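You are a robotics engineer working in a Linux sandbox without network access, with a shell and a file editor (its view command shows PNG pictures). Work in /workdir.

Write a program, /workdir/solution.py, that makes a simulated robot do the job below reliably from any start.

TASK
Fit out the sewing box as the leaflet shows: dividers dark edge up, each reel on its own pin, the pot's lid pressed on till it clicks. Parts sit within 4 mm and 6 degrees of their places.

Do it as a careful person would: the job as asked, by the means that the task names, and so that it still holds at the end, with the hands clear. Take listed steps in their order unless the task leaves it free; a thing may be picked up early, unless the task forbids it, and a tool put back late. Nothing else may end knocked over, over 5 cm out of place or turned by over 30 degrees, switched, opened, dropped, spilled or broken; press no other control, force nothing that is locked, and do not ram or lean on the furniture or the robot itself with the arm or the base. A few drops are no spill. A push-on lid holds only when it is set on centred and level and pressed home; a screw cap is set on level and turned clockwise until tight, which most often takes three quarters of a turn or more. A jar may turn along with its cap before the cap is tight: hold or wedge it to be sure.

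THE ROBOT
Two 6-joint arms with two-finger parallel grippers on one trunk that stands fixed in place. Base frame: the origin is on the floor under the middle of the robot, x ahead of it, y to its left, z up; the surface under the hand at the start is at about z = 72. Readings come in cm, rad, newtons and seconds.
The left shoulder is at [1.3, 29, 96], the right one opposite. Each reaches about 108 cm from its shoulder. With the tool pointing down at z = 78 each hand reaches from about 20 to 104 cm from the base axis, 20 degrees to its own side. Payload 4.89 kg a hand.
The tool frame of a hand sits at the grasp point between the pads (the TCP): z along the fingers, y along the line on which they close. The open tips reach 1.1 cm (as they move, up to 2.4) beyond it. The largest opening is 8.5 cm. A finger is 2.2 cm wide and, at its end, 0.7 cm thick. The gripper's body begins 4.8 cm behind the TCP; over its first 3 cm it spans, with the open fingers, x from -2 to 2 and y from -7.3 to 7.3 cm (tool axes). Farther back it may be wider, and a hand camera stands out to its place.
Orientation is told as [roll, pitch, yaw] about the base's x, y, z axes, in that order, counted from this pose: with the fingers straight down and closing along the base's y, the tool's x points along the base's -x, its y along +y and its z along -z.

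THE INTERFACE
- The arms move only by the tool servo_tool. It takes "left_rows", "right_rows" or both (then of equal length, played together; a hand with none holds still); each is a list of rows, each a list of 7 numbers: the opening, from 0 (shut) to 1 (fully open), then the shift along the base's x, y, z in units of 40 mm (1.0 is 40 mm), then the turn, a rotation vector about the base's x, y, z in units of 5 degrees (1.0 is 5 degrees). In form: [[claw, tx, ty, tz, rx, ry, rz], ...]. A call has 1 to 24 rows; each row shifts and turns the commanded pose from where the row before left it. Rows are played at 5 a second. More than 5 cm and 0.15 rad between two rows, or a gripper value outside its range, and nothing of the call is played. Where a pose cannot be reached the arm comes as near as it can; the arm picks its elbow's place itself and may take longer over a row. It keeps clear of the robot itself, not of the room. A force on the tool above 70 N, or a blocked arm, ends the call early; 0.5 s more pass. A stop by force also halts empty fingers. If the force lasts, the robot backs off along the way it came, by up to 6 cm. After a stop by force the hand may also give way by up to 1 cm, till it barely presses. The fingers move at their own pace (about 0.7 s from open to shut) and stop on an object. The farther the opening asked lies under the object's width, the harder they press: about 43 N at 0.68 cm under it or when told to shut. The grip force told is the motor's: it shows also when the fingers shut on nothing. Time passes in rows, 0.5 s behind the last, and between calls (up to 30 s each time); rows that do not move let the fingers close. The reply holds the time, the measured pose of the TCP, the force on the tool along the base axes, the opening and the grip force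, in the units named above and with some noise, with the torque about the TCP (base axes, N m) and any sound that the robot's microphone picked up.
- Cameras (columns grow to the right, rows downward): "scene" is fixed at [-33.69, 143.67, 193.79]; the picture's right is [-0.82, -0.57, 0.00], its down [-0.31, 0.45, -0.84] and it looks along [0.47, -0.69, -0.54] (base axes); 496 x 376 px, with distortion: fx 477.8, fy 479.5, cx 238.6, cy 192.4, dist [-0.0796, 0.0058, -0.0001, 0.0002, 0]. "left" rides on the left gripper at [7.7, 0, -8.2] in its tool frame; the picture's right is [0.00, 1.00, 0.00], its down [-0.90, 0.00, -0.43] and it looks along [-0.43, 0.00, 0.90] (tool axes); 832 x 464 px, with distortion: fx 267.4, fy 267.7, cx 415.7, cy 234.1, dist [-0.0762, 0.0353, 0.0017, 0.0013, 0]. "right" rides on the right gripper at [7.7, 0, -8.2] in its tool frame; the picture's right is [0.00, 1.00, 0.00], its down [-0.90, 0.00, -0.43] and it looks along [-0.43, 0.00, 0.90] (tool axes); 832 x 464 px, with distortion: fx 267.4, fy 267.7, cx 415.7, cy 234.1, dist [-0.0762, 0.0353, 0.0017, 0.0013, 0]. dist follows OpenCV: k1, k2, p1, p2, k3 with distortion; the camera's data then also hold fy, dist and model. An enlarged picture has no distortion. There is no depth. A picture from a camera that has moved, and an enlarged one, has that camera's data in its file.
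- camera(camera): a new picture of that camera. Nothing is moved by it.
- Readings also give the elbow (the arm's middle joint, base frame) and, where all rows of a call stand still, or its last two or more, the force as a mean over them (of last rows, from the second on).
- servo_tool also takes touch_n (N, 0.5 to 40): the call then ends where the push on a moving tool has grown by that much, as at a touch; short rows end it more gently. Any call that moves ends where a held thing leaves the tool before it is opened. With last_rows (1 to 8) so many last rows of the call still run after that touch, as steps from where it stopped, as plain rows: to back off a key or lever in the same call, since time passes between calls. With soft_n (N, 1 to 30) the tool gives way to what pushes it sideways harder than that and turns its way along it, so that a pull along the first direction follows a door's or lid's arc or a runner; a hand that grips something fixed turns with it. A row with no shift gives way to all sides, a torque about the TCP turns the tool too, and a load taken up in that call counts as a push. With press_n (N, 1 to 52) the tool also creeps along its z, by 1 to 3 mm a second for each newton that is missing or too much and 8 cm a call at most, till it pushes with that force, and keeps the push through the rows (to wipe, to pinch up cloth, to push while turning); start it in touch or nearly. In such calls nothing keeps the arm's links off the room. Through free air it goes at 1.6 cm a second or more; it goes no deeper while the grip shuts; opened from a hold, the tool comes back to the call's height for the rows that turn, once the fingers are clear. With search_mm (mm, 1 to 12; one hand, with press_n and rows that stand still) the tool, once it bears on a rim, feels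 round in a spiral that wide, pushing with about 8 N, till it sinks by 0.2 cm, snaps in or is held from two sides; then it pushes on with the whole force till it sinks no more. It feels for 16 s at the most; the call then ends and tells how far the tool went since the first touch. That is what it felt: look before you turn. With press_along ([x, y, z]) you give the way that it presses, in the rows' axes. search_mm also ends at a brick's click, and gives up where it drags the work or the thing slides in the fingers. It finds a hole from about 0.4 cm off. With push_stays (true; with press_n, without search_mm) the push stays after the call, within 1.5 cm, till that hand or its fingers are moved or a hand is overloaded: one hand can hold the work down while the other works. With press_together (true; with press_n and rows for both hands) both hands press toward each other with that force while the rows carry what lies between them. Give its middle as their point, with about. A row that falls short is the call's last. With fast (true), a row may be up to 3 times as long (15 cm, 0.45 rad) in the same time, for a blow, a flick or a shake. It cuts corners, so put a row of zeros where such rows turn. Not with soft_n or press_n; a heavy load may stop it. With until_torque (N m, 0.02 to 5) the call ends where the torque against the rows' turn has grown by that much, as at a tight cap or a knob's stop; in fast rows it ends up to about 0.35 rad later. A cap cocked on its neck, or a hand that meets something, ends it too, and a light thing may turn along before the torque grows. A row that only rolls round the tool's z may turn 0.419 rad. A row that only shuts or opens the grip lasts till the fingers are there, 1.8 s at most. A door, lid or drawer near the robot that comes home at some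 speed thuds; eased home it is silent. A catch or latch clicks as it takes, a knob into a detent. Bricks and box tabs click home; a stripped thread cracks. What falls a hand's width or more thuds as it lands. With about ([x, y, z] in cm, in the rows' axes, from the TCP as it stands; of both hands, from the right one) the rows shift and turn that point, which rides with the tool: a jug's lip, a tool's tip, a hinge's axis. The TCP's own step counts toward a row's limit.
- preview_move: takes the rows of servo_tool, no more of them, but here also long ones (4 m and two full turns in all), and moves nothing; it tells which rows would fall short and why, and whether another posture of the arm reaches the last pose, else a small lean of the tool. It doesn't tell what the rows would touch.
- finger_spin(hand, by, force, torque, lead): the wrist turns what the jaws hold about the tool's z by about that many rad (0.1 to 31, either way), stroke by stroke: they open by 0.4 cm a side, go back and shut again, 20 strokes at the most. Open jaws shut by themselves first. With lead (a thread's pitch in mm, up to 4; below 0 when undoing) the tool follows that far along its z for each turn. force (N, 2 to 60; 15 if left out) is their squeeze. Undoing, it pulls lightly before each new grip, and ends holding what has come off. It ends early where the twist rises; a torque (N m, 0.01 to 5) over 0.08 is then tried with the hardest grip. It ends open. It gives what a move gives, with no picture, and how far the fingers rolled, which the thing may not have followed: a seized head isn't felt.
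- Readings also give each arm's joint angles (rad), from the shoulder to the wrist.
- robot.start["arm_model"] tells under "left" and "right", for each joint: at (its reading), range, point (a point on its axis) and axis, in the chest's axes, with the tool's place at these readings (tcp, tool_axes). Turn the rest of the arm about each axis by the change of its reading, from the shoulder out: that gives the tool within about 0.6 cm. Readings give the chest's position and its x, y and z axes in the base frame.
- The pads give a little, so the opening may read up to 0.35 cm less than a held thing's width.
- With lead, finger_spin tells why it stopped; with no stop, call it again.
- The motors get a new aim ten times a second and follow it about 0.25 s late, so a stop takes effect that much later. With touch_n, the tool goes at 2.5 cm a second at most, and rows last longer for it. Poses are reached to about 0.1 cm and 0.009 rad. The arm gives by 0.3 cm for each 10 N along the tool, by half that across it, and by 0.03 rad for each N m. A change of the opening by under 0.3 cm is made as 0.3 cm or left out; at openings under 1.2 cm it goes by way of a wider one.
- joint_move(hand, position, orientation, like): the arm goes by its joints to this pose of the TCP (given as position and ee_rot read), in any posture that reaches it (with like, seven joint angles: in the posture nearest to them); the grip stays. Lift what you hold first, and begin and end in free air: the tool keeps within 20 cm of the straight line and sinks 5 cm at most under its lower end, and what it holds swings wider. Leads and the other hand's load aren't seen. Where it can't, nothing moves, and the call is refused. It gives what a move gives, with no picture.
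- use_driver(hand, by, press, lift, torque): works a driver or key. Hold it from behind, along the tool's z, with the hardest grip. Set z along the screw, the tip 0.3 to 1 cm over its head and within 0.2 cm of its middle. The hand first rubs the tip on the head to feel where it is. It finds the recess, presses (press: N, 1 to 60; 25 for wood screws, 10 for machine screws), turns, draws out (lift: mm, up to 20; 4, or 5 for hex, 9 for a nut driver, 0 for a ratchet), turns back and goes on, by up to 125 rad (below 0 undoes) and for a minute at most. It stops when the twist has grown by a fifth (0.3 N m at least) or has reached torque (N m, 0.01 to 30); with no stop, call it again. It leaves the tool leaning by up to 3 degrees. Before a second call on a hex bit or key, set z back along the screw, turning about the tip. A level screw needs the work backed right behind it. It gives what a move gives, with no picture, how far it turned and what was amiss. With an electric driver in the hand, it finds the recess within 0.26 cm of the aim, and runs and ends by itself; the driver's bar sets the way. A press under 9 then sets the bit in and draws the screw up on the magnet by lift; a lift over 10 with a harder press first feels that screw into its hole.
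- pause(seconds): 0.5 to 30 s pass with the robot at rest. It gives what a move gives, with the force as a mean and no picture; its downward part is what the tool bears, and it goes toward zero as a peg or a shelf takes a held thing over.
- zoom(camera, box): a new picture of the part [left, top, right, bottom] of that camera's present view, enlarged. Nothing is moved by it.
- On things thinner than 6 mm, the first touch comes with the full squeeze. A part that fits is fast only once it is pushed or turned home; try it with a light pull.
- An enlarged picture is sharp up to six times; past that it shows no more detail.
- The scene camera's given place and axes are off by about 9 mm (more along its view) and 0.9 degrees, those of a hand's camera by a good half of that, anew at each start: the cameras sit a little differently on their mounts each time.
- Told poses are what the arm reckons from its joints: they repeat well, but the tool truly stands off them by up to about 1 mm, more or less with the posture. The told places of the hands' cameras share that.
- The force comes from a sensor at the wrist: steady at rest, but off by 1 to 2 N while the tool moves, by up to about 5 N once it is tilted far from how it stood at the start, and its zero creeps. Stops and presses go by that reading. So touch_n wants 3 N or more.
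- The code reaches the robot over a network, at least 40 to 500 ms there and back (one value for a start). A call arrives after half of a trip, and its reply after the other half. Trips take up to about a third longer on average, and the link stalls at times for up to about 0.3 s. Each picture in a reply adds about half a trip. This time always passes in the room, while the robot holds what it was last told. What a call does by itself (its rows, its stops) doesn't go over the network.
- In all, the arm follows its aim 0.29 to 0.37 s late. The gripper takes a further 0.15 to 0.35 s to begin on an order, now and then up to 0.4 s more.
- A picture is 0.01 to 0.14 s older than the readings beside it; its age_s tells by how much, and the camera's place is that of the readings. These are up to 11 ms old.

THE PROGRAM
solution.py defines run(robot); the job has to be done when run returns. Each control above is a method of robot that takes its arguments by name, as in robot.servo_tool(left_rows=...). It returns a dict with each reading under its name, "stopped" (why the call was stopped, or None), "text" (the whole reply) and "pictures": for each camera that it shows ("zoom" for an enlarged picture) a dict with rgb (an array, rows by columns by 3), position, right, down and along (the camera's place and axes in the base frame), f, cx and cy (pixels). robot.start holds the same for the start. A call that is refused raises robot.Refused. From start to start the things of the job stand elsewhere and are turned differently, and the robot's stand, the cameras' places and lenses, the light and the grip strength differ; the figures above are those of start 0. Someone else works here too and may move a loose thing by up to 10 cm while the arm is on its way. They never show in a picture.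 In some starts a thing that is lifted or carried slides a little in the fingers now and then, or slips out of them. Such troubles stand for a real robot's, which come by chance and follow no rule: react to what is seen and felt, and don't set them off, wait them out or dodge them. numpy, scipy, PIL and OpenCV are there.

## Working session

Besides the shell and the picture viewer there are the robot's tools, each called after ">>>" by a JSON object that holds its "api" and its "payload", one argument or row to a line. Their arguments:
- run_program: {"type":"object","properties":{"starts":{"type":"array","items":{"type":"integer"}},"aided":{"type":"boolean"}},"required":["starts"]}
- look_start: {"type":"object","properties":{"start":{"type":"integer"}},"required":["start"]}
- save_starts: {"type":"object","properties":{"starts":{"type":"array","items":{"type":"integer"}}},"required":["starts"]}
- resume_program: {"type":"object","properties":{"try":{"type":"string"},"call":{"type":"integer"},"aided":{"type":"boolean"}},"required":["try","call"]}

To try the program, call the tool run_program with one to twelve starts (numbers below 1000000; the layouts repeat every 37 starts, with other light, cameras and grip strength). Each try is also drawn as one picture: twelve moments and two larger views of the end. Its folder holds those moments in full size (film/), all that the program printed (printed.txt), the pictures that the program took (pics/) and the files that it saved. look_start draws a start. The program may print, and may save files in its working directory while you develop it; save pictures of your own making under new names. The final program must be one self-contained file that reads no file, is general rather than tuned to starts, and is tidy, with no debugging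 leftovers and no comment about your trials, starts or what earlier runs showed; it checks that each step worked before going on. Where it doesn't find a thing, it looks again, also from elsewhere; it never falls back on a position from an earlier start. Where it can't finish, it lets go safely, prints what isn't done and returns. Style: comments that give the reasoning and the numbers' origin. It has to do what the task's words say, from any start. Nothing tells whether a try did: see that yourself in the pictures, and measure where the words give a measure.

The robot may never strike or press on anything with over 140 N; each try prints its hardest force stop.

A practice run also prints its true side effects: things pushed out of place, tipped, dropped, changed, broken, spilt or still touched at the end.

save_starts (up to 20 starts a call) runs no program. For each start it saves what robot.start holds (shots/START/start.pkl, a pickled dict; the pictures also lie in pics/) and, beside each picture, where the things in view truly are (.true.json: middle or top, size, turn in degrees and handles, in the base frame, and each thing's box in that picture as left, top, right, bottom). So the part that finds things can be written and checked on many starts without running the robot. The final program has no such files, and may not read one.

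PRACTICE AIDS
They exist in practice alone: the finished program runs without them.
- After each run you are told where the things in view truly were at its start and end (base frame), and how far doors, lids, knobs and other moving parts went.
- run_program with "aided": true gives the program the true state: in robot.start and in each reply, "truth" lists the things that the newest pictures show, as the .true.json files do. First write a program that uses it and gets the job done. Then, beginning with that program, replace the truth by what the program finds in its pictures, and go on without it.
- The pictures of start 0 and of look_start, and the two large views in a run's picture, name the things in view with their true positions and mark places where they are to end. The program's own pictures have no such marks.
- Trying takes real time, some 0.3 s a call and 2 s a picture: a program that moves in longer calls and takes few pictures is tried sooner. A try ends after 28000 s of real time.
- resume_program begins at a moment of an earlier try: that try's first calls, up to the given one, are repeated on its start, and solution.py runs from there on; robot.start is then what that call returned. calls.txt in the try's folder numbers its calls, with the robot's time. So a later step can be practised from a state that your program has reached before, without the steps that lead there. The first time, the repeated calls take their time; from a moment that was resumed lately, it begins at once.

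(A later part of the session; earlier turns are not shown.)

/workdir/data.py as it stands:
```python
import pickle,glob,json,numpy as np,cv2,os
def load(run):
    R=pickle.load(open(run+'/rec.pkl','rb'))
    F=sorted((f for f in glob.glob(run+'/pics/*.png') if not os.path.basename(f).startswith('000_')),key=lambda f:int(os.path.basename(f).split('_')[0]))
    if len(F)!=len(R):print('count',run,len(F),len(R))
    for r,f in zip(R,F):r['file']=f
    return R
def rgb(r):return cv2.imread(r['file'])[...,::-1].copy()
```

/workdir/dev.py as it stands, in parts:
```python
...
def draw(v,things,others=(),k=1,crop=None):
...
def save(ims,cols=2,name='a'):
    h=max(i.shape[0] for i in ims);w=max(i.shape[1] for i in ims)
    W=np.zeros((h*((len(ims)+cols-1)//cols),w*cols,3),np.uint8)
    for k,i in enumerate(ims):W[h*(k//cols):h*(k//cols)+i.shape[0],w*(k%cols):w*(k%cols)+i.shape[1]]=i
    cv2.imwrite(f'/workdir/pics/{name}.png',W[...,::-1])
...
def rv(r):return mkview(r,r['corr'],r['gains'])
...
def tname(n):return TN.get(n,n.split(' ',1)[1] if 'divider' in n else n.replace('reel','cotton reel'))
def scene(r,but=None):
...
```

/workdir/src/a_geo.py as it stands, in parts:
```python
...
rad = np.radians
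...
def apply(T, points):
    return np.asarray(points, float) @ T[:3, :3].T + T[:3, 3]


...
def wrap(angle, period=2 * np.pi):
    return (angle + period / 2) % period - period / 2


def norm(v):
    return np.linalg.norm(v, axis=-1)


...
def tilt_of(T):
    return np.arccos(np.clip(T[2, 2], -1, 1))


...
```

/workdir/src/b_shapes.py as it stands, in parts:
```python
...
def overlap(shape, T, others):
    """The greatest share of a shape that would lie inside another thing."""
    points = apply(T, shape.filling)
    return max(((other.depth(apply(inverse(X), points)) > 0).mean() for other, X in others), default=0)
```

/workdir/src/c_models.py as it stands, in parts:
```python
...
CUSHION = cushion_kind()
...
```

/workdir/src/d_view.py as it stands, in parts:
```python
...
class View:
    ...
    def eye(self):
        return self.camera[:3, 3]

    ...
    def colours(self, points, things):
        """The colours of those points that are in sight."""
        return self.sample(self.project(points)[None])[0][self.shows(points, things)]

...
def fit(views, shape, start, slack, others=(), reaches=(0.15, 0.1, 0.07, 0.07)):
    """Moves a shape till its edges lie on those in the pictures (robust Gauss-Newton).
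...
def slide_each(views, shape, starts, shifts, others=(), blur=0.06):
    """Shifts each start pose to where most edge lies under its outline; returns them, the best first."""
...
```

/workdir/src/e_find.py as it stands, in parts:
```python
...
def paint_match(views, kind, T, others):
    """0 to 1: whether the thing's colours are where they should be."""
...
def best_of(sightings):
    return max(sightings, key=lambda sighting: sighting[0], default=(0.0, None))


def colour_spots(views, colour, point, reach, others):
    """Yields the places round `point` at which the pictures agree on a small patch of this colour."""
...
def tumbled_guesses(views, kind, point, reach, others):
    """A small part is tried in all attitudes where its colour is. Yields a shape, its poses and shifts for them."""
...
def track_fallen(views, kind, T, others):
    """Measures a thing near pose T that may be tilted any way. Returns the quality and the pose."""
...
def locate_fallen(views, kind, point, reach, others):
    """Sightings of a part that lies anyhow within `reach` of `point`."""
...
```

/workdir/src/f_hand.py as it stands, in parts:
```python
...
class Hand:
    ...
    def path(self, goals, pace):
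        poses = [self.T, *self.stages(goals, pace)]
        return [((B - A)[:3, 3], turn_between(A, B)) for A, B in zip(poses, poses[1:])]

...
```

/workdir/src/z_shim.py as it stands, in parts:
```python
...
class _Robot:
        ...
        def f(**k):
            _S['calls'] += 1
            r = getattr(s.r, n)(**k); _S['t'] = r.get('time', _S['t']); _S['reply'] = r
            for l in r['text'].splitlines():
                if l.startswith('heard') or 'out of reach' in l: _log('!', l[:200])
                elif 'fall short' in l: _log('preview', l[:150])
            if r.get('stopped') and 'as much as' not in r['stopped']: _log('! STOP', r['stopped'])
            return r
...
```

>>> {"api": "run_program", "payload": {
  "starts": [3,5,7,9,10,12],
  "aided": true
}}

```text
start 3: the program ran to its end; ended at 763 s after 404 calls; force stops 0; side effects: none; picture: runs/029_start3/film.png
truly, at the start (base frame, cm): sewing box middle [55.0, -48.1, 74.7], turned -134.0 degrees; long divider middle [74.5, -27.9, 73.9], turned -136.0 degrees; short divider middle [71.4, -24.7, 73.9], turned -136.0 degrees; long divider middle [80.5, -34.3, 73.9], turned -136.0 degrees; short divider middle [77.5, -31.1, 73.9], turned -136.0 degrees; red cotton reel middle [39.2, -75.3, 74.7], turned -135.0 degrees; orange cotton reel middle [43.0, -62.4, 74.7], turned -135.0 degrees; yellow cotton reel middle [35.1, -79.4, 74.7], turned -135.0 degrees; green cotton reel middle [47.6, -67.0, 74.7], turned -135.0 degrees; blue cotton reel middle [38.9, -66.5, 74.7], turned -135.0 degrees; purple cotton reel middle [43.5, -71.1, 74.7], turned -135.0 degrees; pincushion block middle [36.8, -58.8, 75.3], turned -135.0 degrees; button pot middle [30.5, -65.1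, 74.6], turned -135.0 degrees; brass thimble middle [25.5, -69.8, 73.6], turned -135.0 degrees; button pot lid middle [32.2, -72.8, 73.1], turned -135.0 degrees; notions tray middle [36.4, -68.2, 72.8], turned -135.0 degrees
truly, at the end (base frame, cm): sewing box middle [55.1, -47.9, 74.7], turned -135.0 degrees; long divider middle [53.2, -46.0, 74.4], turned -135.0 degrees; short divider middle [52.6, -50.4, 74.4], turned 135.0 degrees; long divider middle [57.0, -49.8, 74.4], turned -135.0 degrees; short divider middle [57.5, -45.4, 74.4], turned 135.0 degrees; red cotton reel middle [63.8, -46.8, 75.2], turned -135.0 degrees; orange cotton reel middle [59.0, -51.7, 75.2], turned -135.0 degrees; yellow cotton reel middle [54.0, -56.7, 75.2], turned -135.0 degrees; green cotton reel middle [60.1, -42.9, 75.2], turned -135.0 degrees; blue cotton reel middle [55.1, -47.9, 75.2], turned -135.0 degrees; purple cotton reel middle [50.2, -52.9, 75.2], turned -135.0 degrees; pincushion block middle [30.9, -62.4, 75.4], turned 165.0 degrees; button pot middle [29.6, -67.3, 74.6], turned -132.0 degrees; brass thimble middle [25.5, -69.8, 73.6], turned -135.0 degrees; button pot lid middle [32.2, -72.8, 73.1], turned -135.0 degrees; notions tray middle [36.4, -68.2, 72.8], turned -135.0 degrees
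Not fitted: pincushion, button pot, thimble, lid.

start 5: the program ran to its end; ended at 969 s after 480 calls; force stops 0; side effects: none; picture: runs/029_start5/film.png
truly, at the start (base frame, cm): sewing box middle [72.4, 0.3, 74.7], turned -92.0 degrees; long divider middle [71.8, 26.5, 73.9], turned -90.0 degrees; short divider middle [67.4, 26.5, 73.9], turned -90.0 degrees; long divider middle [80.6, 26.5, 73.9], turned -90.0 degrees; short divider middle [76.2, 26.5, 73.9], turned -90.0 degrees; red cotton reel middle [81.0, -30.5, 74.7], turned -90.0 degrees; orange cotton reel middle [74.5, -18.7, 74.7], turned -90.0 degrees; yellow cotton reel middle [81.0, -36.3, 74.7], turned -90.0 degrees; green cotton reel middle [81.0, -18.7, 74.7], turned -90.0 degrees; blue cotton reel middle [74.5, -24.5, 74.7], turned -90.0 degrees; purple cotton reel middle [81.0, -24.5, 74.7], turned -90.0 degrees; pincushion block middle [67.6, -20.5, 75.3], turned -90.0 degrees; button pot middle [67.6, -29.5, 74.6], turned -90.0 degrees; brass thimble middle [67.4, -36.3, 73.6], turned -90.0 degrees; button pot lid middle [74.3, -33.7, 73.1], turned -90.0 degrees; divider tray middle [74.0, 26.5, 72.8], turned -90.0 degrees
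truly, at the end (base frame, cm): sewing box middle [72.1, 0.6, 74.7], turned -92.0 degrees; long divider middle [69.4, 0.7, 74.4], turned -92.0 degrees; short divider middle [72.2, 4.1, 74.4], turned -2.0 degrees; long divider middle [74.8, 0.5, 74.4], turned -92.0 degrees; short divider middle [72.0, -2.9, 74.4], turned -2.0 degrees; red cotton reel middle [77.8, 7.4, 75.2], turned -90.0 degrees; orange cotton reel middle [77.5, 0.4, 75.2], turned -90.0 degrees; yellow cotton reel middle [77.3, -6.6, 75.2], turned -90.0 degrees; green cotton reel middle [72.4, 7.6, 75.2], turned -82.0 degrees; blue cotton reel middle [72.1, 0.6, 75.2], turned -84.0 degrees; purple cotton reel middle [71.9, -6.5, 75.2], turned -101.0 degrees; pincushion block middle [53.8, -9.3, 75.1], turned -92.0 degrees; button pot middle [67.6, -29.5, 74.6], turned -90.0 degrees; brass thimble middle [67.4, -36.3, 73.6], turned -90.0 degrees; button pot lid middle [74.3, -33.7, 73.1], turned -90.0 degrees; muddy handkerchief middle [24.7, -73.2, 76.1], its own corners [[36.7, -65.2, 76.1], [17.4, -61.2, 76.1], [13.3, -80.7, 76.1], [32.6, -84.7, 76.1]], 100% lying open
Not fitted: pincushion, button pot, thimble, lid.

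start 7: the program ran to its end; ended at 881 s after 542 calls; force stops 0; side effects: none; picture: runs/029_start7/film.png
truly, at the start (base frame, cm): sewing box middle [44.2, 50.6, 74.7], turned -45.0 degrees; long divider middle [25.0, 69.5, 73.9], turned -45.0 degrees; short divider middle [21.8, 66.4, 73.9], turned -45.0 degrees; long divider middle [31.2, 75.7, 73.9], turned -45.0 degrees; short divider middle [28.1, 72.6, 73.9], turned -45.0 degrees; red cotton reel middle [71.8, 35.7, 74.7], turned -45.0 degrees; orange cotton reel middle [58.8, 39.5, 74.7], turned -45.0 degrees; yellow cotton reel middle [75.9, 31.6, 74.7], turned -45.0 degrees; green cotton reel middle [63.4, 44.1, 74.7], turned -45.0 degrees; blue cotton reel middle [62.9, 35.4, 74.7], turned -45.0 degrees; purple cotton reel middle [67.5, 40.0, 74.7], turned -45.0 degrees; pincushion block middle [55.2, 33.3, 75.3], turned -45.0 degrees; button pot middle [61.6, 26.9, 74.6], turned -45.0 degrees; brass thimble middle [66.3, 22.0, 73.6], turned -45.0 degrees; button pot lid middle [69.3, 28.7, 73.1], turned -45.0 degrees; divider tray middle [26.5, 71.1, 72.8], turned -45.0 degrees
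truly, at the end (base frame, cm): sewing box middle [44.0, 50.6, 74.7], turned -45.0 degrees; long divider middle [42.2, 48.7, 74.4], turned -45.0 degrees; short divider middle [41.6, 53.1, 74.4], turned -135.0 degrees; long divider middle [45.9, 52.5, 74.4], turned -45.0 degrees; short divider middle [46.5, 48.2, 74.4], turned -135.0 degrees; red cotton reel middle [42.9, 59.4, 75.2], turned -45.0 degrees; orange cotton reel middle [47.9, 54.5, 75.2], turned -45.0 degrees; yellow cotton reel middle [52.9, 49.6, 75.2], turned -45.0 degrees; green cotton reel middle [39.1, 55.6, 75.2], turned -45.0 degrees; blue cotton reel middle [44.0, 50.7, 75.2], turned -37.0 degrees; purple cotton reel middle [49.0, 45.6, 75.2], turned -78.0 degrees; pincushion block middle [53.7, 33.6, 75.1], turned 107.0 degrees; button pot middle [61.6, 26.9, 74.6], turned -45.0 degrees; brass thimble middle [66.3, 22.0, 73.6], turned -45.0 degrees; button pot lid middle [69.3, 28.7, 73.1], turned -45.0 degrees; muddy handkerchief middle [62.2, -34.3, 76.1], its own corners [[65.0, -20.2, 76.1], [48.5, -31.0, 76.1], [59.3, -47.6, 76.1], [75.8, -36.8, 76.1]], 100% lying open
Not fitted: pincushion, button pot, thimble, lid.

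start 9: the program ran to its end; ended at 1341 s after 742 calls; force stops 0; side effects: none; picture: runs/029_start9/film.png
truly, at the start (base frame, cm): sewing box middle [67.6, -9.5, 74.7], turned -90.0 degrees; long divider middle [66.8, 16.5, 73.9], turned -90.0 degrees; short divider middle [62.4, 16.5, 73.9], turned -90.0 degrees; long divider middle [75.6, 16.5, 73.9], turned -90.0 degrees; short divider middle [71.2, 16.5, 73.9], turned -90.0 degrees; red cotton reel middle [76.0, -40.5, 74.7], turned -90.0 degrees; orange cotton reel middle [69.5, -28.7, 74.7], turned -90.0 degrees; yellow cotton reel middle [76.0, -46.3, 74.7], turned -90.0 degrees; green cotton reel middle [76.0, -28.7, 74.7], turned -90.0 degrees; blue cotton reel middle [69.5, -34.5, 74.7], turned -90.0 degrees; purple cotton reel middle [76.0, -34.5, 74.7], turned -90.0 degrees; pincushion block middle [62.6, -30.5, 75.3], turned -90.0 degrees; button pot middle [62.6, -39.5, 74.6], turned -90.0 degrees; brass thimble middle [62.4, -46.3, 73.6], turned -90.0 degrees; button pot lid middle [69.3, -43.7, 73.1], turned -90.0 degrees; notions tray middle [69.0, -37.5, 72.8], turned -90.0 degrees
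truly, at the end (base frame, cm): sewing box middle [67.5, -9.3, 74.7], turned -90.0 degrees; long divider middle [64.8, -9.3, 74.4], turned -90.0 degrees; short divider middle [67.5, -5.8, 74.4], turned 0.0 degrees; long divider middle [70.2, -9.3, 74.4], turned -90.0 degrees; short divider middle [67.5, -12.7, 74.4], turned 0.0 degrees; red cotton reel middle [73.0, -2.3, 75.2], turned -90.0 degrees; orange cotton reel middle [72.9, -9.3, 75.2], turned -90.0 degrees; yellow cotton reel middle [72.8, -16.3, 75.2], turned -90.0 degrees; green cotton reel middle [67.5, -2.4, 75.2], turned -90.0 degrees; blue cotton reel middle [67.5, -9.3, 75.2], turned -90.0 degrees; purple cotton reel middle [67.5, -16.2, 75.2], turned -90.0 degrees; pincushion block middle [63.5, -15.1, 79.3], turned 0.0 degrees; button pot middle [62.6, -39.5, 74.6], turned -90.0 degrees; brass thimble middle [62.4, -46.3, 73.6], turned -90.0 degrees; button pot lid middle [69.3, -43.7, 73.1], turned -90.0 degrees; notions tray middle [69.0, -37.5, 72.8], turned -90.0 degrees
it lies where the hand cannot get at it
it is not in sight
it lies where the hand cannot get at it
it is not in sight
it lies where the hand cannot get at it
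Not fitted: pincushion, button pot, thimble, lid.

start 10: the program ran to its end; ended at 1092 s after 583 calls; force stops 0; side effects: none; picture: runs/029_start10/film.png
truly, at the start (base frame, cm): sewing box middle [77.0, -0.5, 74.7], turned -90.0 degrees; long divider middle [76.8, 26.5, 73.9], turned -90.0 degrees; short divider middle [72.4, 26.5, 73.9], turned -90.0 degrees; long divider middle [85.6, 26.5, 73.9], turned -90.0 degrees; short divider middle [81.2, 26.5, 73.9], turned -90.0 degrees; red cotton reel middle [86.0, -30.5, 74.7], turned -90.0 degrees; orange cotton reel middle [79.5, -18.7, 74.7], turned -90.0 degrees; yellow cotton reel middle [86.0, -36.3, 74.7], turned -90.0 degrees; green cotton reel middle [86.0, -18.7, 74.7], turned -90.0 degrees; blue cotton reel middle [79.5, -24.5, 74.7], turned -90.0 degrees; purple cotton reel middle [86.0, -24.5, 74.7], turned -90.0 degrees; pincushion block middle [72.6, -20.5, 75.3], turned -90.0 degrees; button pot middle [72.6, -29.5, 74.6], turned -90.0 degrees; brass thimble middle [72.4, -36.3, 73.6], turned -90.0 degrees; button pot lid middle [79.3, -33.7, 73.1], turned -90.0 degrees; notions tray middle [79.0, -27.5, 72.8], turned -90.0 degrees
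truly, at the end (base frame, cm): sewing box middle [76.8, -0.3, 74.7], turned -90.0 degrees; long divider middle [74.1, -0.2, 74.4], turned -90.0 degrees; short divider middle [76.8, 3.2, 74.4], turned 0.0 degrees; long divider middle [79.5, -0.3, 74.4], turned -90.0 degrees; short divider middle [76.8, -3.7, 74.4], turned 180.0 degrees; red cotton reel middle [82.3, 6.7, 75.2], turned -91.0 degrees; orange cotton reel middle [82.2, -0.3, 75.2], turned -90.0 degrees; yellow cotton reel middle [82.2, -7.3, 75.2], turned -90.0 degrees; green cotton reel middle [76.9, 6.7, 75.2], turned -90.0 degrees; blue cotton reel middle [76.9, -0.3, 75.2], turned -90.0 degrees; purple cotton reel middle [76.8, -7.3, 75.2], turned -87.0 degrees; pincushion block middle [70.8, -19.7, 75.1], turned -95.0 degrees; button pot middle [72.7, -32.4, 74.6], turned -83.0 degrees; brass thimble middle [72.4, -36.3, 73.6], turned -90.0 degrees; button pot lid middle [79.3, -33.7, 73.1], turned -90.0 degrees; muddy handkerchief middle [29.8, -73.2, 76.1], its own corners [[41.7, -65.2, 76.1], [22.4, -61.2, 76.1], [18.3, -80.6, 76.1], [37.6, -84.6, 76.1]], 100% lying open
Not fitted: pincushion, button pot, thimble, lid.

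start 12: the program ran to its end; ended at 608 s after 370 calls; force stops 0; side effects: none; picture: runs/029_start12/film.png
truly, at the start (base frame, cm): sewing box middle [76.2, 0.9, 74.7], turned -89.0 degrees; long divider middle [76.8, 26.5, 73.9], turned -90.0 degrees; short divider middle [72.4, 26.5, 73.9], turned -90.0 degrees; long divider middle [85.6, 26.5, 73.9], turned -90.0 degrees; short divider middle [81.2, 26.5, 73.9], turned -90.0 degrees; red cotton reel middle [86.0, -30.5, 74.7], turned -90.0 degrees; orange cotton reel middle [79.5, -18.7, 74.7], turned -90.0 degrees; yellow cotton reel middle [86.0, -36.3, 74.7], turned -90.0 degrees; green cotton reel middle [86.0, -18.7, 74.7], turned -90.0 degrees; blue cotton reel middle [79.5, -24.5, 74.7], turned -90.0 degrees; purple cotton reel middle [86.0, -24.5, 74.7], turned -90.0 degrees; pincushion block middle [72.6, -20.5, 75.3], turned -90.0 degrees; button pot middle [72.6, -29.5, 74.6], turned -90.0 degrees; brass thimble middle [72.4, -36.3, 73.6], turned -90.0 degrees; button pot lid middle [79.3, -33.7, 73.1], turned -90.0 degrees; divider tray middle [79.0, 26.5, 72.8], turned -90.0 degrees
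truly, at the end (base frame, cm): sewing box middle [76.0, 1.1, 74.7], turned -88.0 degrees; long divider middle [73.3, 1.0, 74.4], turned -89.0 degrees; short divider middle [75.9, 4.5, 74.4], turned -178.0 degrees; long divider middle [78.7, 1.2, 74.4], turned -88.0 degrees; short divider middle [76.1, -2.4, 74.4], turned -178.0 degrees; red cotton reel middle [81.3, 8.2, 75.2], turned -90.0 degrees; orange cotton reel middle [81.5, 1.2, 75.2], turned -90.0 degrees; yellow cotton reel middle [81.7, -5.9, 75.2], turned -90.0 degrees; green cotton reel middle [75.9, 8.0, 75.2], turned -90.0 degrees; blue cotton reel middle [76.1, 1.0, 75.2], turned -90.0 degrees; purple cotton reel middle [76.3, -6.0, 75.2], turned -90.0 degrees; pincushion block middle [72.0, -23.4, 75.3], turned -91.0 degrees; button pot middle [72.7, -29.9, 74.6], turned -90.0 degrees; brass thimble middle [72.4, -36.3, 73.6], turned -90.0 degrees; button pot lid middle [79.3, -33.7, 73.1], turned -90.0 degrees; muddy handkerchief middle [29.8, -73.2, 76.1], its own corners [[41.7, -65.2, 76.1], [22.4, -61.2, 76.1], [18.3, -80.6, 76.1], [37.6, -84.6, 76.1]], 100% lying open
it is no longer where it was
the fingers met something on their way down
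the fingers met something on their way down
the fingers met something on their way down
the fingers met something on their way down
Not fitted: pincushion, button pot, thimble, lid.
```

```bash
cd /workdir && cat > pack.py <<'E'
# pack.py NNN: keep the search pictures of a run
from data import *
import sys,shutil
for run in sorted(glob.glob(f'runs/{sys.argv[1]}_*')):
    R=load(run);d='keep/'+os.path.basename(run);os.makedirs(d,exist_ok=True);out=[]
    for i,r in enumerate(R):
        if r['tag'] in('look_round',):
            shutil.copy(r['file'],f'{d}/{i}.png');out.append(dict(r,file=f'{d}/{i}.png',i=i))
    pickle.dump(out,open(d+'/rec.pkl','wb'));print(d,len(out))
E
python pack.py 029; cat > st.sh <<'E'
#!/bin/sh
for r in /workdir/runs/$1*; do echo "== ${r##*/}"; sed -n '/TUMBLED/,$p' $r/log.txt | grep -E "! |fallen \(|fallen F|picked|hand_over|lay_down|cpu" | grep -v 'heard: \(thud\|snap\)' | sed -E 's/ +/ /g; s/\[ /[/g; s/ \]/]/g; s/-?0\. /0 /g; s/([[ -])0\./\1./g; s/^ [0-9]+ //; s/[()'"'"',]//g' | cut -c1-${2:-130}; done
E
chmod +x st.sh; ./st.sh 029
```

```text
keep/029_start10 36
keep/029_start12 0
keep/029_start3 15
keep/029_start5 24
keep/029_start7 30
keep/029_start9 96
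== 029_start10
c326 ! TUMBLED pincushion box
c350 fallen [1.57 -2.51 6.15][-177.3 -89.3 -39.5] tilt 91 true tilt 90 err [-.02 .13 -.04]
c359 picked [71.71 -5.11 79.3][-180 35. -127.] w 6.20 lean -50 flat False cost .46
c359 lay_down pincushion
c379 fallen [.15 -17.91 -.03][-.4 -.1 -89.1] tilt 0 true tilt 0 err [.08 .04 -.08]
c395 ! TUMBLED pincushion tray
c419 fallen [24.6 -.67 2.78][-144. -89.5 -59.6] tilt 90 true tilt 90 err [.07 .07 -.1]
c427 picked [74.29 -28.63 75.94][180 35. -113.8] w 6.22 lean -50 flat False cost .46
c427 lay_down pincushion
c446 fallen [12.17 -17.99 .01][.6 -.1 -30.3] tilt 1 true tilt 0 err [.02 .06 -.04]
c461 ! TUMBLED pincushion table
c476 fallen [20.58 -14.58 .04][-.2 0 -104.9] tilt 0 true tilt 0 err [0 .11 -.01]
c491 ! TUMBLED pincushion box
c515 fallen [-5.63 -6.05 6.11][26.3 -89.4 150.7] tilt 90 true tilt 90 err [0 .1 -.02]
c524 picked [70.52 1.27 79.33][-180 35. -93.3] w 6.22 lean -50 flat False cost .44
c524 lay_down pincushion
c543 fallen [-.09 -17.81 -.02][-.6 0 -90.] tilt 1 true tilt 0 err [.08 .07 -.08]
c558 ! TUMBLED pincushion tray
c582 fallen False
c582 ! LOST
c583 cpu 120.231475919
== 029_start12
== 029_start3
c311 ! TUMBLED pincushion box
c336 fallen [1.01 -4.24 6.13][116.8 -89.6 56.8] tilt 90 true tilt 90 err [-.06 .03 .]
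c344 picked [48.78 -47.56 79.35][-180 35. -141.4] w 6.23 lean -50 flat False cost .56
c344 lay_down pincushion
c362 fallen [-.15 -18.02 -.01][.1 -.7 -175.6] tilt 1 true tilt 0 err [-.02 .1 -.03]
c377 ! TUMBLED pincushion tray
c403 fallen False
c403 ! LOST
c404 cpu 72.790970345
== 029_start5
c342 ! TUMBLED pincushion box
c366 fallen [1.33 -1.09 5.65][11.4 -58.5 170.3] tilt 59 true tilt 59 err [-.01 .08 .06]
c377 picked [71. -3.34 80.16][180 0 -88.1] w 6.71 lean -50 flat False cost .60
c377 lay_down pincushion
c396 fallen [-.02 -17.99 -.02][.4 0 89.5] tilt 0 true tilt 0 err [-.04 .12 .05]
c411 ! TUMBLED pincushion tray
c435 fallen [24.56 -.11 3.61][90.3 -1.7 12.3] tilt 90 true tilt 90 err [.04 .11 .07]
c443 picked [68.44 -24.39 76.74][180 0 100.6] w 5.62 lean -2 flat False cost 1.51
c443 lay_down pincushion
c479 fallen False
c479 fallen False
c479 ! LOST
c480 cpu 102.244951078
== 029_start7
c294 ! TUMBLED pincushion box
c322 fallen [1.23 -2.09 6.27][-52.1 -72.6 -135.2] tilt 79 true tilt 76 err [-.13 .13 -.09]
c332 picked [45.65 45.21 79.89][180 30 -53.5] w 7.12 lean -49 flat False cost .99
c332 lay_down pincushion
c357 fallen [-.21 -18.06 -.04][0 -.7 175.] tilt 1 true tilt 0 err [-.14 .13 -.01]
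c378 ! TUMBLED pincushion tray
c393 fallen [20.64 -20.66 -.03][.1 -.2 -127.4] tilt 0 true tilt 0 err [-.03 .1 -.]
c410 ! TUMBLED pincushion table
c425 fallen [21.64 -14.49 .01][-.1 -.5 118.1] tilt 0 true tilt 0 err [-.09 .03 .04]
c444 ! TUMBLED pincushion box
c472 fallen [4.7 -3.54 4.8][0 -25.7 16.] tilt 26 true tilt 26 err [-.1 .05 .05]
c480 picked [43.56 45.53 80.63][180 0 151.1] w 6.20 lean -26 flat False cost .00
c480 lay_down pincushion
c502 fallen [-.02 -17.82 -.11][-.7 -.2 89.8] tilt 1 true tilt 0 err [-.09 .11 -.08]
c517 ! TUMBLED pincushion tray
c541 fallen False
c541 ! LOST
c542 cpu 106.210251874
== 029_start9
c325 ! TUMBLED pincushion box
c349 fallen [3.43 -4.81 6.29][61.8 -39.1 130.3] tilt 68 true tilt 68 err [.08 .01 -.02]
c349 ! TROUBLE it lies where the hand cannot get at it
c375 fallen False
c399 fallen False
c423 fallen False
c447 fallen False
c462 fallen False
c477 fallen False
c501 fallen False
c517 fallen False
c544 fallen [3.42 -4.81 6.29][61.8 -38.8 130.4] tilt 68 true tilt 68 err [.09 .02 -.01]
c544 ! TROUBLE it lies where the hand cannot get at it
c570 fallen False
c594 fallen False
c618 fallen False
c642 fallen False
c657 fallen False
c672 fallen False
c696 fallen False
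c712 fallen False
c739 fallen [3.43 -4.8 6.29][61.7 -39. 130.4] tilt 68 true tilt 68 err [.09 .01 -.02]
c739 ! TROUBLE it lies where the hand cannot get at it
c742 cpu 303.124796698
```

```bash
cd /workdir && cat > c1.py <<'E'
from dev import *
def sets(pat='keep/*',name='pincushion'):
    for d in sorted(glob.glob(pat)):
        R=pickle.load(open(d+'/rec.pkl','rb'));R=[r for r in R if r['part']==name]
        k=0
        while k<len(R):
            rs=[R[k]]
            while len(rs)<3 and k+len(rs)<len(R) and R[k+len(rs)]['i']==rs[-1]['i']+1:rs.append(R[k+len(rs)])
            k+=len(rs)
            ts=[t for r in rs for t in r['truth'] if t['name']==tname(name)]
            if len(ts)==len(rs):yield d[5:],rs,ts[0]
def aim(vs):
    ds=[v.camera[:3,:3]@[0,-np.sin(rad(14)),np.cos(rad(14))] for v in vs]
    return np.linalg.solve(sum(np.eye(3)-np.outer(d,d) for d in ds),sum((np.eye(3)-np.outer(d,d))@v.eye for v,d in zip(vs,ds)))
if __name__=='__main__':
    S=list(sets());ims=[]
    for d in('029_start10','029_start3','029_start5','029_start7'):
        _,rs,t=[s for s in S if s[0]==d][-1];vs=[rv(r) for r in rs];oth=scene(rs[0],'pincushion');c=np.array(t['centre'])
        q,T=best_of(locate_fallen(vs,CUSHION,aim(vs),5,oth));print(d,t,q,apply(T,CUSHION.shape.middle)-c,np.degrees(tilt_of(T)))
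        ims+=[draw(v,[(CUSHION.toppled.shape,T)],oth,crop=400) for v in vs]
    save(ims,3)
E
python c1.py
```

```text
029_start10 {'name': 'pincushion block', 'centre': [70.8, -19.7, 75.1], 'size': [6.2, 4.6, 5.6], 'yaw': -95.0, 'tilt': 117, 'foot_top_z': [71.8, 78.4]} 0.08759652118065527 [25.733 12.49   3.02 ] 93.4086581804167
029_start3 {'name': 'pincushion block', 'centre': [30.9, -62.4, 75.4], 'size': [6.2, 4.6, 5.6], 'yaw': 165.0, 'tilt': 90, 'foot_top_z': [72.5, 78.4]} 0.27119060947731166 [-1.056  0.885  2.402] 152.42191093971897
029_start5 {'name': 'pincushion block', 'centre': [53.8, -9.3, 75.1], 'size': [6.2, 4.6, 5.6], 'yaw': -92.0, 'tilt': 90, 'foot_top_z': [72.0, 78.2]} 0.4541982677663008 [-0.032  0.058  0.017] 90.66548637454093
029_start7 {'name': 'pincushion block', 'centre': [53.7, 33.6, 75.1], 'size': [6.2, 4.6, 5.6], 'yaw': 107.0, 'tilt': 117, 'foot_top_z': [71.8, 78.4]} 0.2417077815210497 [-0.038  0.031 -0.041] 117.73987685279099
```

View /workdir/pics/a.png

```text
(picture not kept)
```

```bash
cd /workdir && nproc && ls keep/* | wc -l && cat > c2.py <<'E'
from c1 import *
from multiprocessing import Pool
NAME=sys.argv[1] if len(sys.argv)>1 else 'pincushion'
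def one(s):
    cv2.setNumThreads(1)
    d,rs,t=s;vs=[rv(r) for r in rs];k=PARTS[NAME].kind;oth=scene(rs[0],NAME);c=np.array(t['centre']);p=aim(vs);wide=norm(p-vs[0].eye)>28
    if abs(p-c)[:2].max()>(15 if wide else 5):return None
    t0=time.process_time();q,T=best_of(locate_fallen(vs,k,p,16 if wide else 5,oth))
    if T is None:return f'{d} none'
    return '%s %d %s tilt %d/%d q %.2f err %.1f %ds'%(d,rs[0]['i'],'W' if wide else 'c',t['tilt'],np.degrees(tilt_of(T)),q,norm(apply(T,k.shape.middle)-c),time.process_time()-t0)
S=[];seen={}
for s in sets(name=NAME):
    key=(s[0],tuple(s[2]['centre']));seen[key]=seen.get(key,0)+1
    if s[2]['tilt']>5 and seen[key]<=4:S.append(s)
with Pool(4) as P:
    for x in P.imap(one,S):
        if x:print(x,flush=True)
E
OMP_NUM_THREADS=1 OPENBLAS_NUM_THREADS=1 timeout 560 python c2.py
```

```text
2
218
029_start10 80 W tilt 90/90 q 0.80 err 0.1 4s
029_start10 83 c tilt 90/90 q 0.69 err 0.1 5s
029_start10 93 W tilt 90/88 q 0.64 err 0.1 12s
029_start10 96 c tilt 90/90 q 0.64 err 0.1 4s
029_start10 113 W tilt 90/89 q 0.83 err 0.1 4s
029_start10 116 c tilt 90/89 q 0.80 err 0.1 5s
029_start10 126 W tilt 117/90 q 0.27 err 25.7 10s
029_start3 75 W tilt 90/90 q 0.52 err 0.1 13s
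029_start3 78 c tilt 90/90 q 0.53 err 0.1 5s
029_start3 88 W tilt 90/89 q 0.69 err 0.1 11s
029_start3 91 c tilt 90/152 q 0.27 err 2.8 5s
029_start5 86 W tilt 59/58 q 0.74 err 0.2 13s
029_start5 89 c tilt 59/59 q 0.72 err 0.1 5s
029_start5 99 W tilt 90/89 q 0.56 err 0.1 12s
029_start5 102 c tilt 90/90 q 0.51 err 0.1 5s
029_start5 105 c tilt 90/91 q 0.47 err 0.1 4s
029_start5 108 W tilt 90/91 q 0.52 err 0.1 12s
029_start5 111 c tilt 90/90 q 0.45 err 0.1 5s
029_start7 73 W tilt 76/61 q 0.36 err 0.8 13s
029_start7 76 c tilt 76/73 q 0.68 err 0.2 5s
029_start7 100 W tilt 26/25 q 0.80 err 0.1 4s
029_start7 113 W tilt 117/117 q 0.43 err 0.1 12s
029_start7 116 c tilt 117/117 q 0.24 err 0.1 5s
029_start9 78 W tilt 68/82 q 0.44 err 0.8 12s
029_start9 81 c tilt 68/92 q 0.25 err 1.6 5s
029_start9 86 W tilt 68/85 q 0.33 err 1.0 12s
029_start9 89 c tilt 68/86 q 0.29 err 1.7 5s
```

```bash
cd /workdir && cat > c3.py <<'E'
from c1 import *
cv2.setNumThreads(1)
want={('029_start3',91),('029_start5',111),('029_start7',73),('029_start7',116),('029_start9',78),('029_start9',81),('029_start3',78),('029_start10',126)}
k=CUSHION;crease=k.toppled.shape
for d,rs,t in sets():
    if (d,rs[0]['i']) not in want:continue
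    vs=[rv(r) for r in rs];oth=scene(rs[0],'pincushion');c=np.array(t['centre']);p=aim(vs);wide=norm(p-vs[0].eye)>28
    sp=list(colour_spots(vs,'pink',p,16 if wide else 5,oth));print(d,rs[0]['i'],t['tilt'],'spots',[round(norm(s-c),1) for s in sp[:5]])
    for name,sh,blur in(('crease',crease,.15),('crease',crease,.35),('plain',k.shape,.35)):
        k.toppled.shape=sh
        shape,starts,shifts=next(tumbled_guesses(vs,k,p,16 if wide else 5,oth));t0=time.time()
        C=slide_each(vs,shape,starts,shifts,blur=blur)[:30];t1=time.time()
        F=[track_fallen(vs,k,T,oth) for T in C]
        good=[(i,round(float(q),2)) for i,(q,T) in enumerate(F) if norm(apply(T,k.shape.middle)-c)<.3]
        bad=max([q for q,T in F if norm(apply(T,k.shape.middle)-c)>.3])
        print('   ',name,blur,good[:5],'bad %.2f'%bad,'%.1f %.1f'%(t1-t0,time.time()-t1),flush=True)
E
OMP_NUM_THREADS=1 timeout 560 python c3.py
```

```text
029_start10 126 117 spots [np.float64(2.7), np.float64(24.0), np.float64(12.8), np.float64(22.6), np.float64(21.2)]
    crease 0.15 [] bad 0.06 3.5 1.7
    crease 0.35 [(0, 0.0), (3, 0.0), (7, 0.0)] bad 0.03 1.9 1.7
    plain 0.35 [(0, 0.03), (1, 0.03), (4, 0.0), (5, 0.0), (13, 0.0)] bad 0.08 1.8 1.4
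029_start3 78 90 spots [np.float64(2.5), np.float64(3.0), np.float64(2.5), np.float64(4.2), np.float64(5.4)]
    crease 0.15 [(0, 0.53), (1, 0.53)] bad 0.51 4.2 2.3
    crease 0.35 [(0, 0.53), (2, 0.54)] bad 0.51 2.2 2.4
    plain 0.35 [(0, 0.65)] bad 0.39 2.0 2.3
029_start3 91 90 spots [np.float64(2.5), np.float64(4.8), np.float64(5.0), np.float64(2.6), np.float64(3.9)]
    crease 0.15 [(0, 0.24)] bad 0.28 3.9 1.4
    crease 0.35 [(0, 0.42)] bad 0.27 2.0 1.4
    plain 0.35 [(0, 0.33)] bad 0.27 2.1 1.3
029_start5 111 90 spots [np.float64(2.6), np.float64(3.4), np.float64(4.2), np.float64(3.5), np.float64(6.9)]
    crease 0.15 [(0, 0.45), (4, 0.14), (14, 0.21)] bad 0.19 4.0 1.5
    crease 0.35 [(0, 0.45), (14, 0.41), (17, 0.2)] bad 0.20 2.0 1.5
    plain 0.35 [(0, 0.57), (8, 0.24), (16, 0.17), (18, 0.17)] bad 0.36 2.1 1.5
029_start7 73 76 spots [np.float64(2.6), np.float64(1.6), np.float64(11.1), np.float64(12.2), np.float64(18.6)]
    crease 0.15 [(7, 0.15)] bad 0.36 3.6 2.2
    crease 0.35 [(7, 0.18)] bad 0.39 1.8 2.2
    plain 0.35 [] bad 0.40 1.8 2.0
029_start7 116 117 spots [np.float64(2.7), np.float64(5.7), np.float64(7.9), np.float64(6.1), np.float64(6.6)]
    crease 0.15 [(0, 0.24), (1, 0.24), (6, 0.22)] bad 0.03 3.9 1.6
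    crease 0.35 [(0, 0.22), (1, 0.24), (2, 0.07), (18, 0.0)] bad 0.04 2.0 1.6
    plain 0.35 [(0, 0.33), (2, 0.05), (4, 0.0), (17, 0.0), (28, 0.04)] bad 0.06 2.0 1.6
029_start9 78 68 spots [np.float64(2.0), np.float64(6.8), np.float64(6.3), np.float64(7.8), np.float64(25.2)]
    crease 0.15 [] bad 0.44 3.7 2.3
    crease 0.35 [(5, 0.52), (6, 0.11), (15, 0.27)] bad 0.41 1.9 2.3
    plain 0.35 [(3, 0.63), (5, 0.36), (6, 0.0), (7, 0.62), (9, 0.21)] bad 0.45 1.9 2.2
029_start9 81 68 spots [np.float64(2.7), np.float64(1.9), np.float64(6.1), np.float64(5.0), np.float64(6.0)]
    crease 0.15 [] bad 0.26 4.3 2.3
    crease 0.35 [] bad 0.28 2.0 2.4
    plain 0.35 [(6, 0.28)] bad 0.26 2.1 2.2
```

```bash
cd /workdir && cat > c4.py <<'E'
from c1 import *
cv2.setNumThreads(1)
want={('029_start3',91),('029_start5',111),('029_start7',76),('029_start7',116),('029_start9',78),('029_start9',81),('029_start3',78),('029_start10',126),('029_start10',96)}
k=CUSHION;crease=k.toppled.shape;out=[]
for d,rs,t in sets():
    if (d,rs[0]['i']) not in want:continue
    vs=[rv(r) for r in rs];oth=scene(rs[0],'pincushion');c=np.array(t['centre']);p=aim(vs);wide=norm(p-vs[0].eye)>28
    k.toppled.shape=k.shape
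    shape,starts,shifts=next(tumbled_guesses(vs,k,p,16 if wide else 5,oth))
    F=[fit(vs,shape,T,[1,1,1,.5,.5,.5],oth,(.9,.7,.6,.5,.4,.3,.2,.15,.1,.07))[::-1] for T in slide_each(vs,shape,starts,shifts,blur=.35)[:12]]
    good=[(i,round(float(q),2)) for i,(q,T) in enumerate(F) if norm(apply(T,k.shape.middle)-c)<.3]
    print(d,rs[0]['i'],t['tilt'],good,'bad %.2f'%max(q for q,T in F if norm(apply(T,k.shape.middle)-c)>.3))
    q,T=best_of([f for f in F if norm(apply(f[1],k.shape.middle)-c)<.3])
    if T is None:continue
    col=np.vstack([v.colours(apply(T,k.toppled.paint[0][1]),[(shape,T),*oth]) for v in vs])
    if len(col):
        h=cv2.cvtColor(col[None],cv2.COLOR_RGB2HSV)[0];h[:,0]=wrap(h[:,0],360)
        print('   paint %.2f'%paint_match(vs,k.toppled,T,oth),len(col),np.percentile(h,[10,50,90],axis=0).T.round(2).tolist(),'minz %.2f'%apply(T,shape.corners)[:,2].min(),overlap(shape,T,oth))
E
OMP_NUM_THREADS=1 timeout 560 python c4.py
```

```text
029_start10 96 90 [(0, 0.79), (1, 0.79), (4, 0.4)] bad 0.38
   paint 0.96 40 [[-9.6, -0.78, 32.43], [0.29, 0.49, 0.66], [75.39, 124.31, 147.17]] minz 72.39 0.0
029_start10 126 117 [(0, 0.87), (1, 0.87), (2, 0.87)] bad 0.46
   paint 0.03 26 [[5.84, 23.03, 31.0], [0.19, 0.26, 0.4], [91.69, 158.08, 175.43]] minz 72.47 0.0
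029_start3 78 90 [(0, 0.88), (1, 0.89), (6, 0.51)] bad 0.52
   paint 0.74 37 [[-7.84, 5.86, 17.61], [0.32, 0.56, 0.76], [24.55, 144.53, 188.86]] minz 75.77 0.0
029_start3 91 90 [(0, 0.81)] bad 0.53
   paint 0.74 40 [[-7.09, 3.22, 29.9], [0.29, 0.55, 0.7], [82.62, 159.87, 205.56]] minz 72.50 0.0
029_start5 111 90 [(0, 0.76), (2, 0.77), (8, 0.76)] bad 0.39
   paint 0.75 33 [[-8.0, 9.87, 28.26], [0.34, 0.53, 0.68], [93.57, 176.79, 200.55]] minz 72.01 0.0
029_start7 76 76 [(0, 0.75), (8, 0.36), (9, 0.41)] bad 0.44
   paint 1.00 42 [[-14.14, -7.46, 19.77], [0.21, 0.48, 0.62], [59.58, 150.76, 204.62]] minz 75.40 0.0
029_start7 116 117 [(0, 0.8), (1, 0.79), (2, 0.79), (3, 0.64), (5, 0.79)] bad 0.36
   paint 0.41 17 [[-8.4, 15.79, 36.85], [0.17, 0.28, 0.46], [102.61, 164.73, 171.24]] minz 72.48 0.0
029_start9 78 68 [(0, 0.87), (3, 0.87), (6, 0.35), (7, 0.87), (11, 0.87)] bad 0.39
   paint 0.72 41 [[-12.35, 1.05, 23.16], [0.17, 0.4, 0.64], [94.23, 171.36, 204.21]] minz 74.69 0.0
029_start9 81 68 [(0, 0.93), (6, 0.93)] bad 0.40
   paint 0.89 41 [[-11.75, -1.7, 23.99], [0.2, 0.49, 0.63], [58.44, 171.15, 206.7]] minz 74.66 0.0
```

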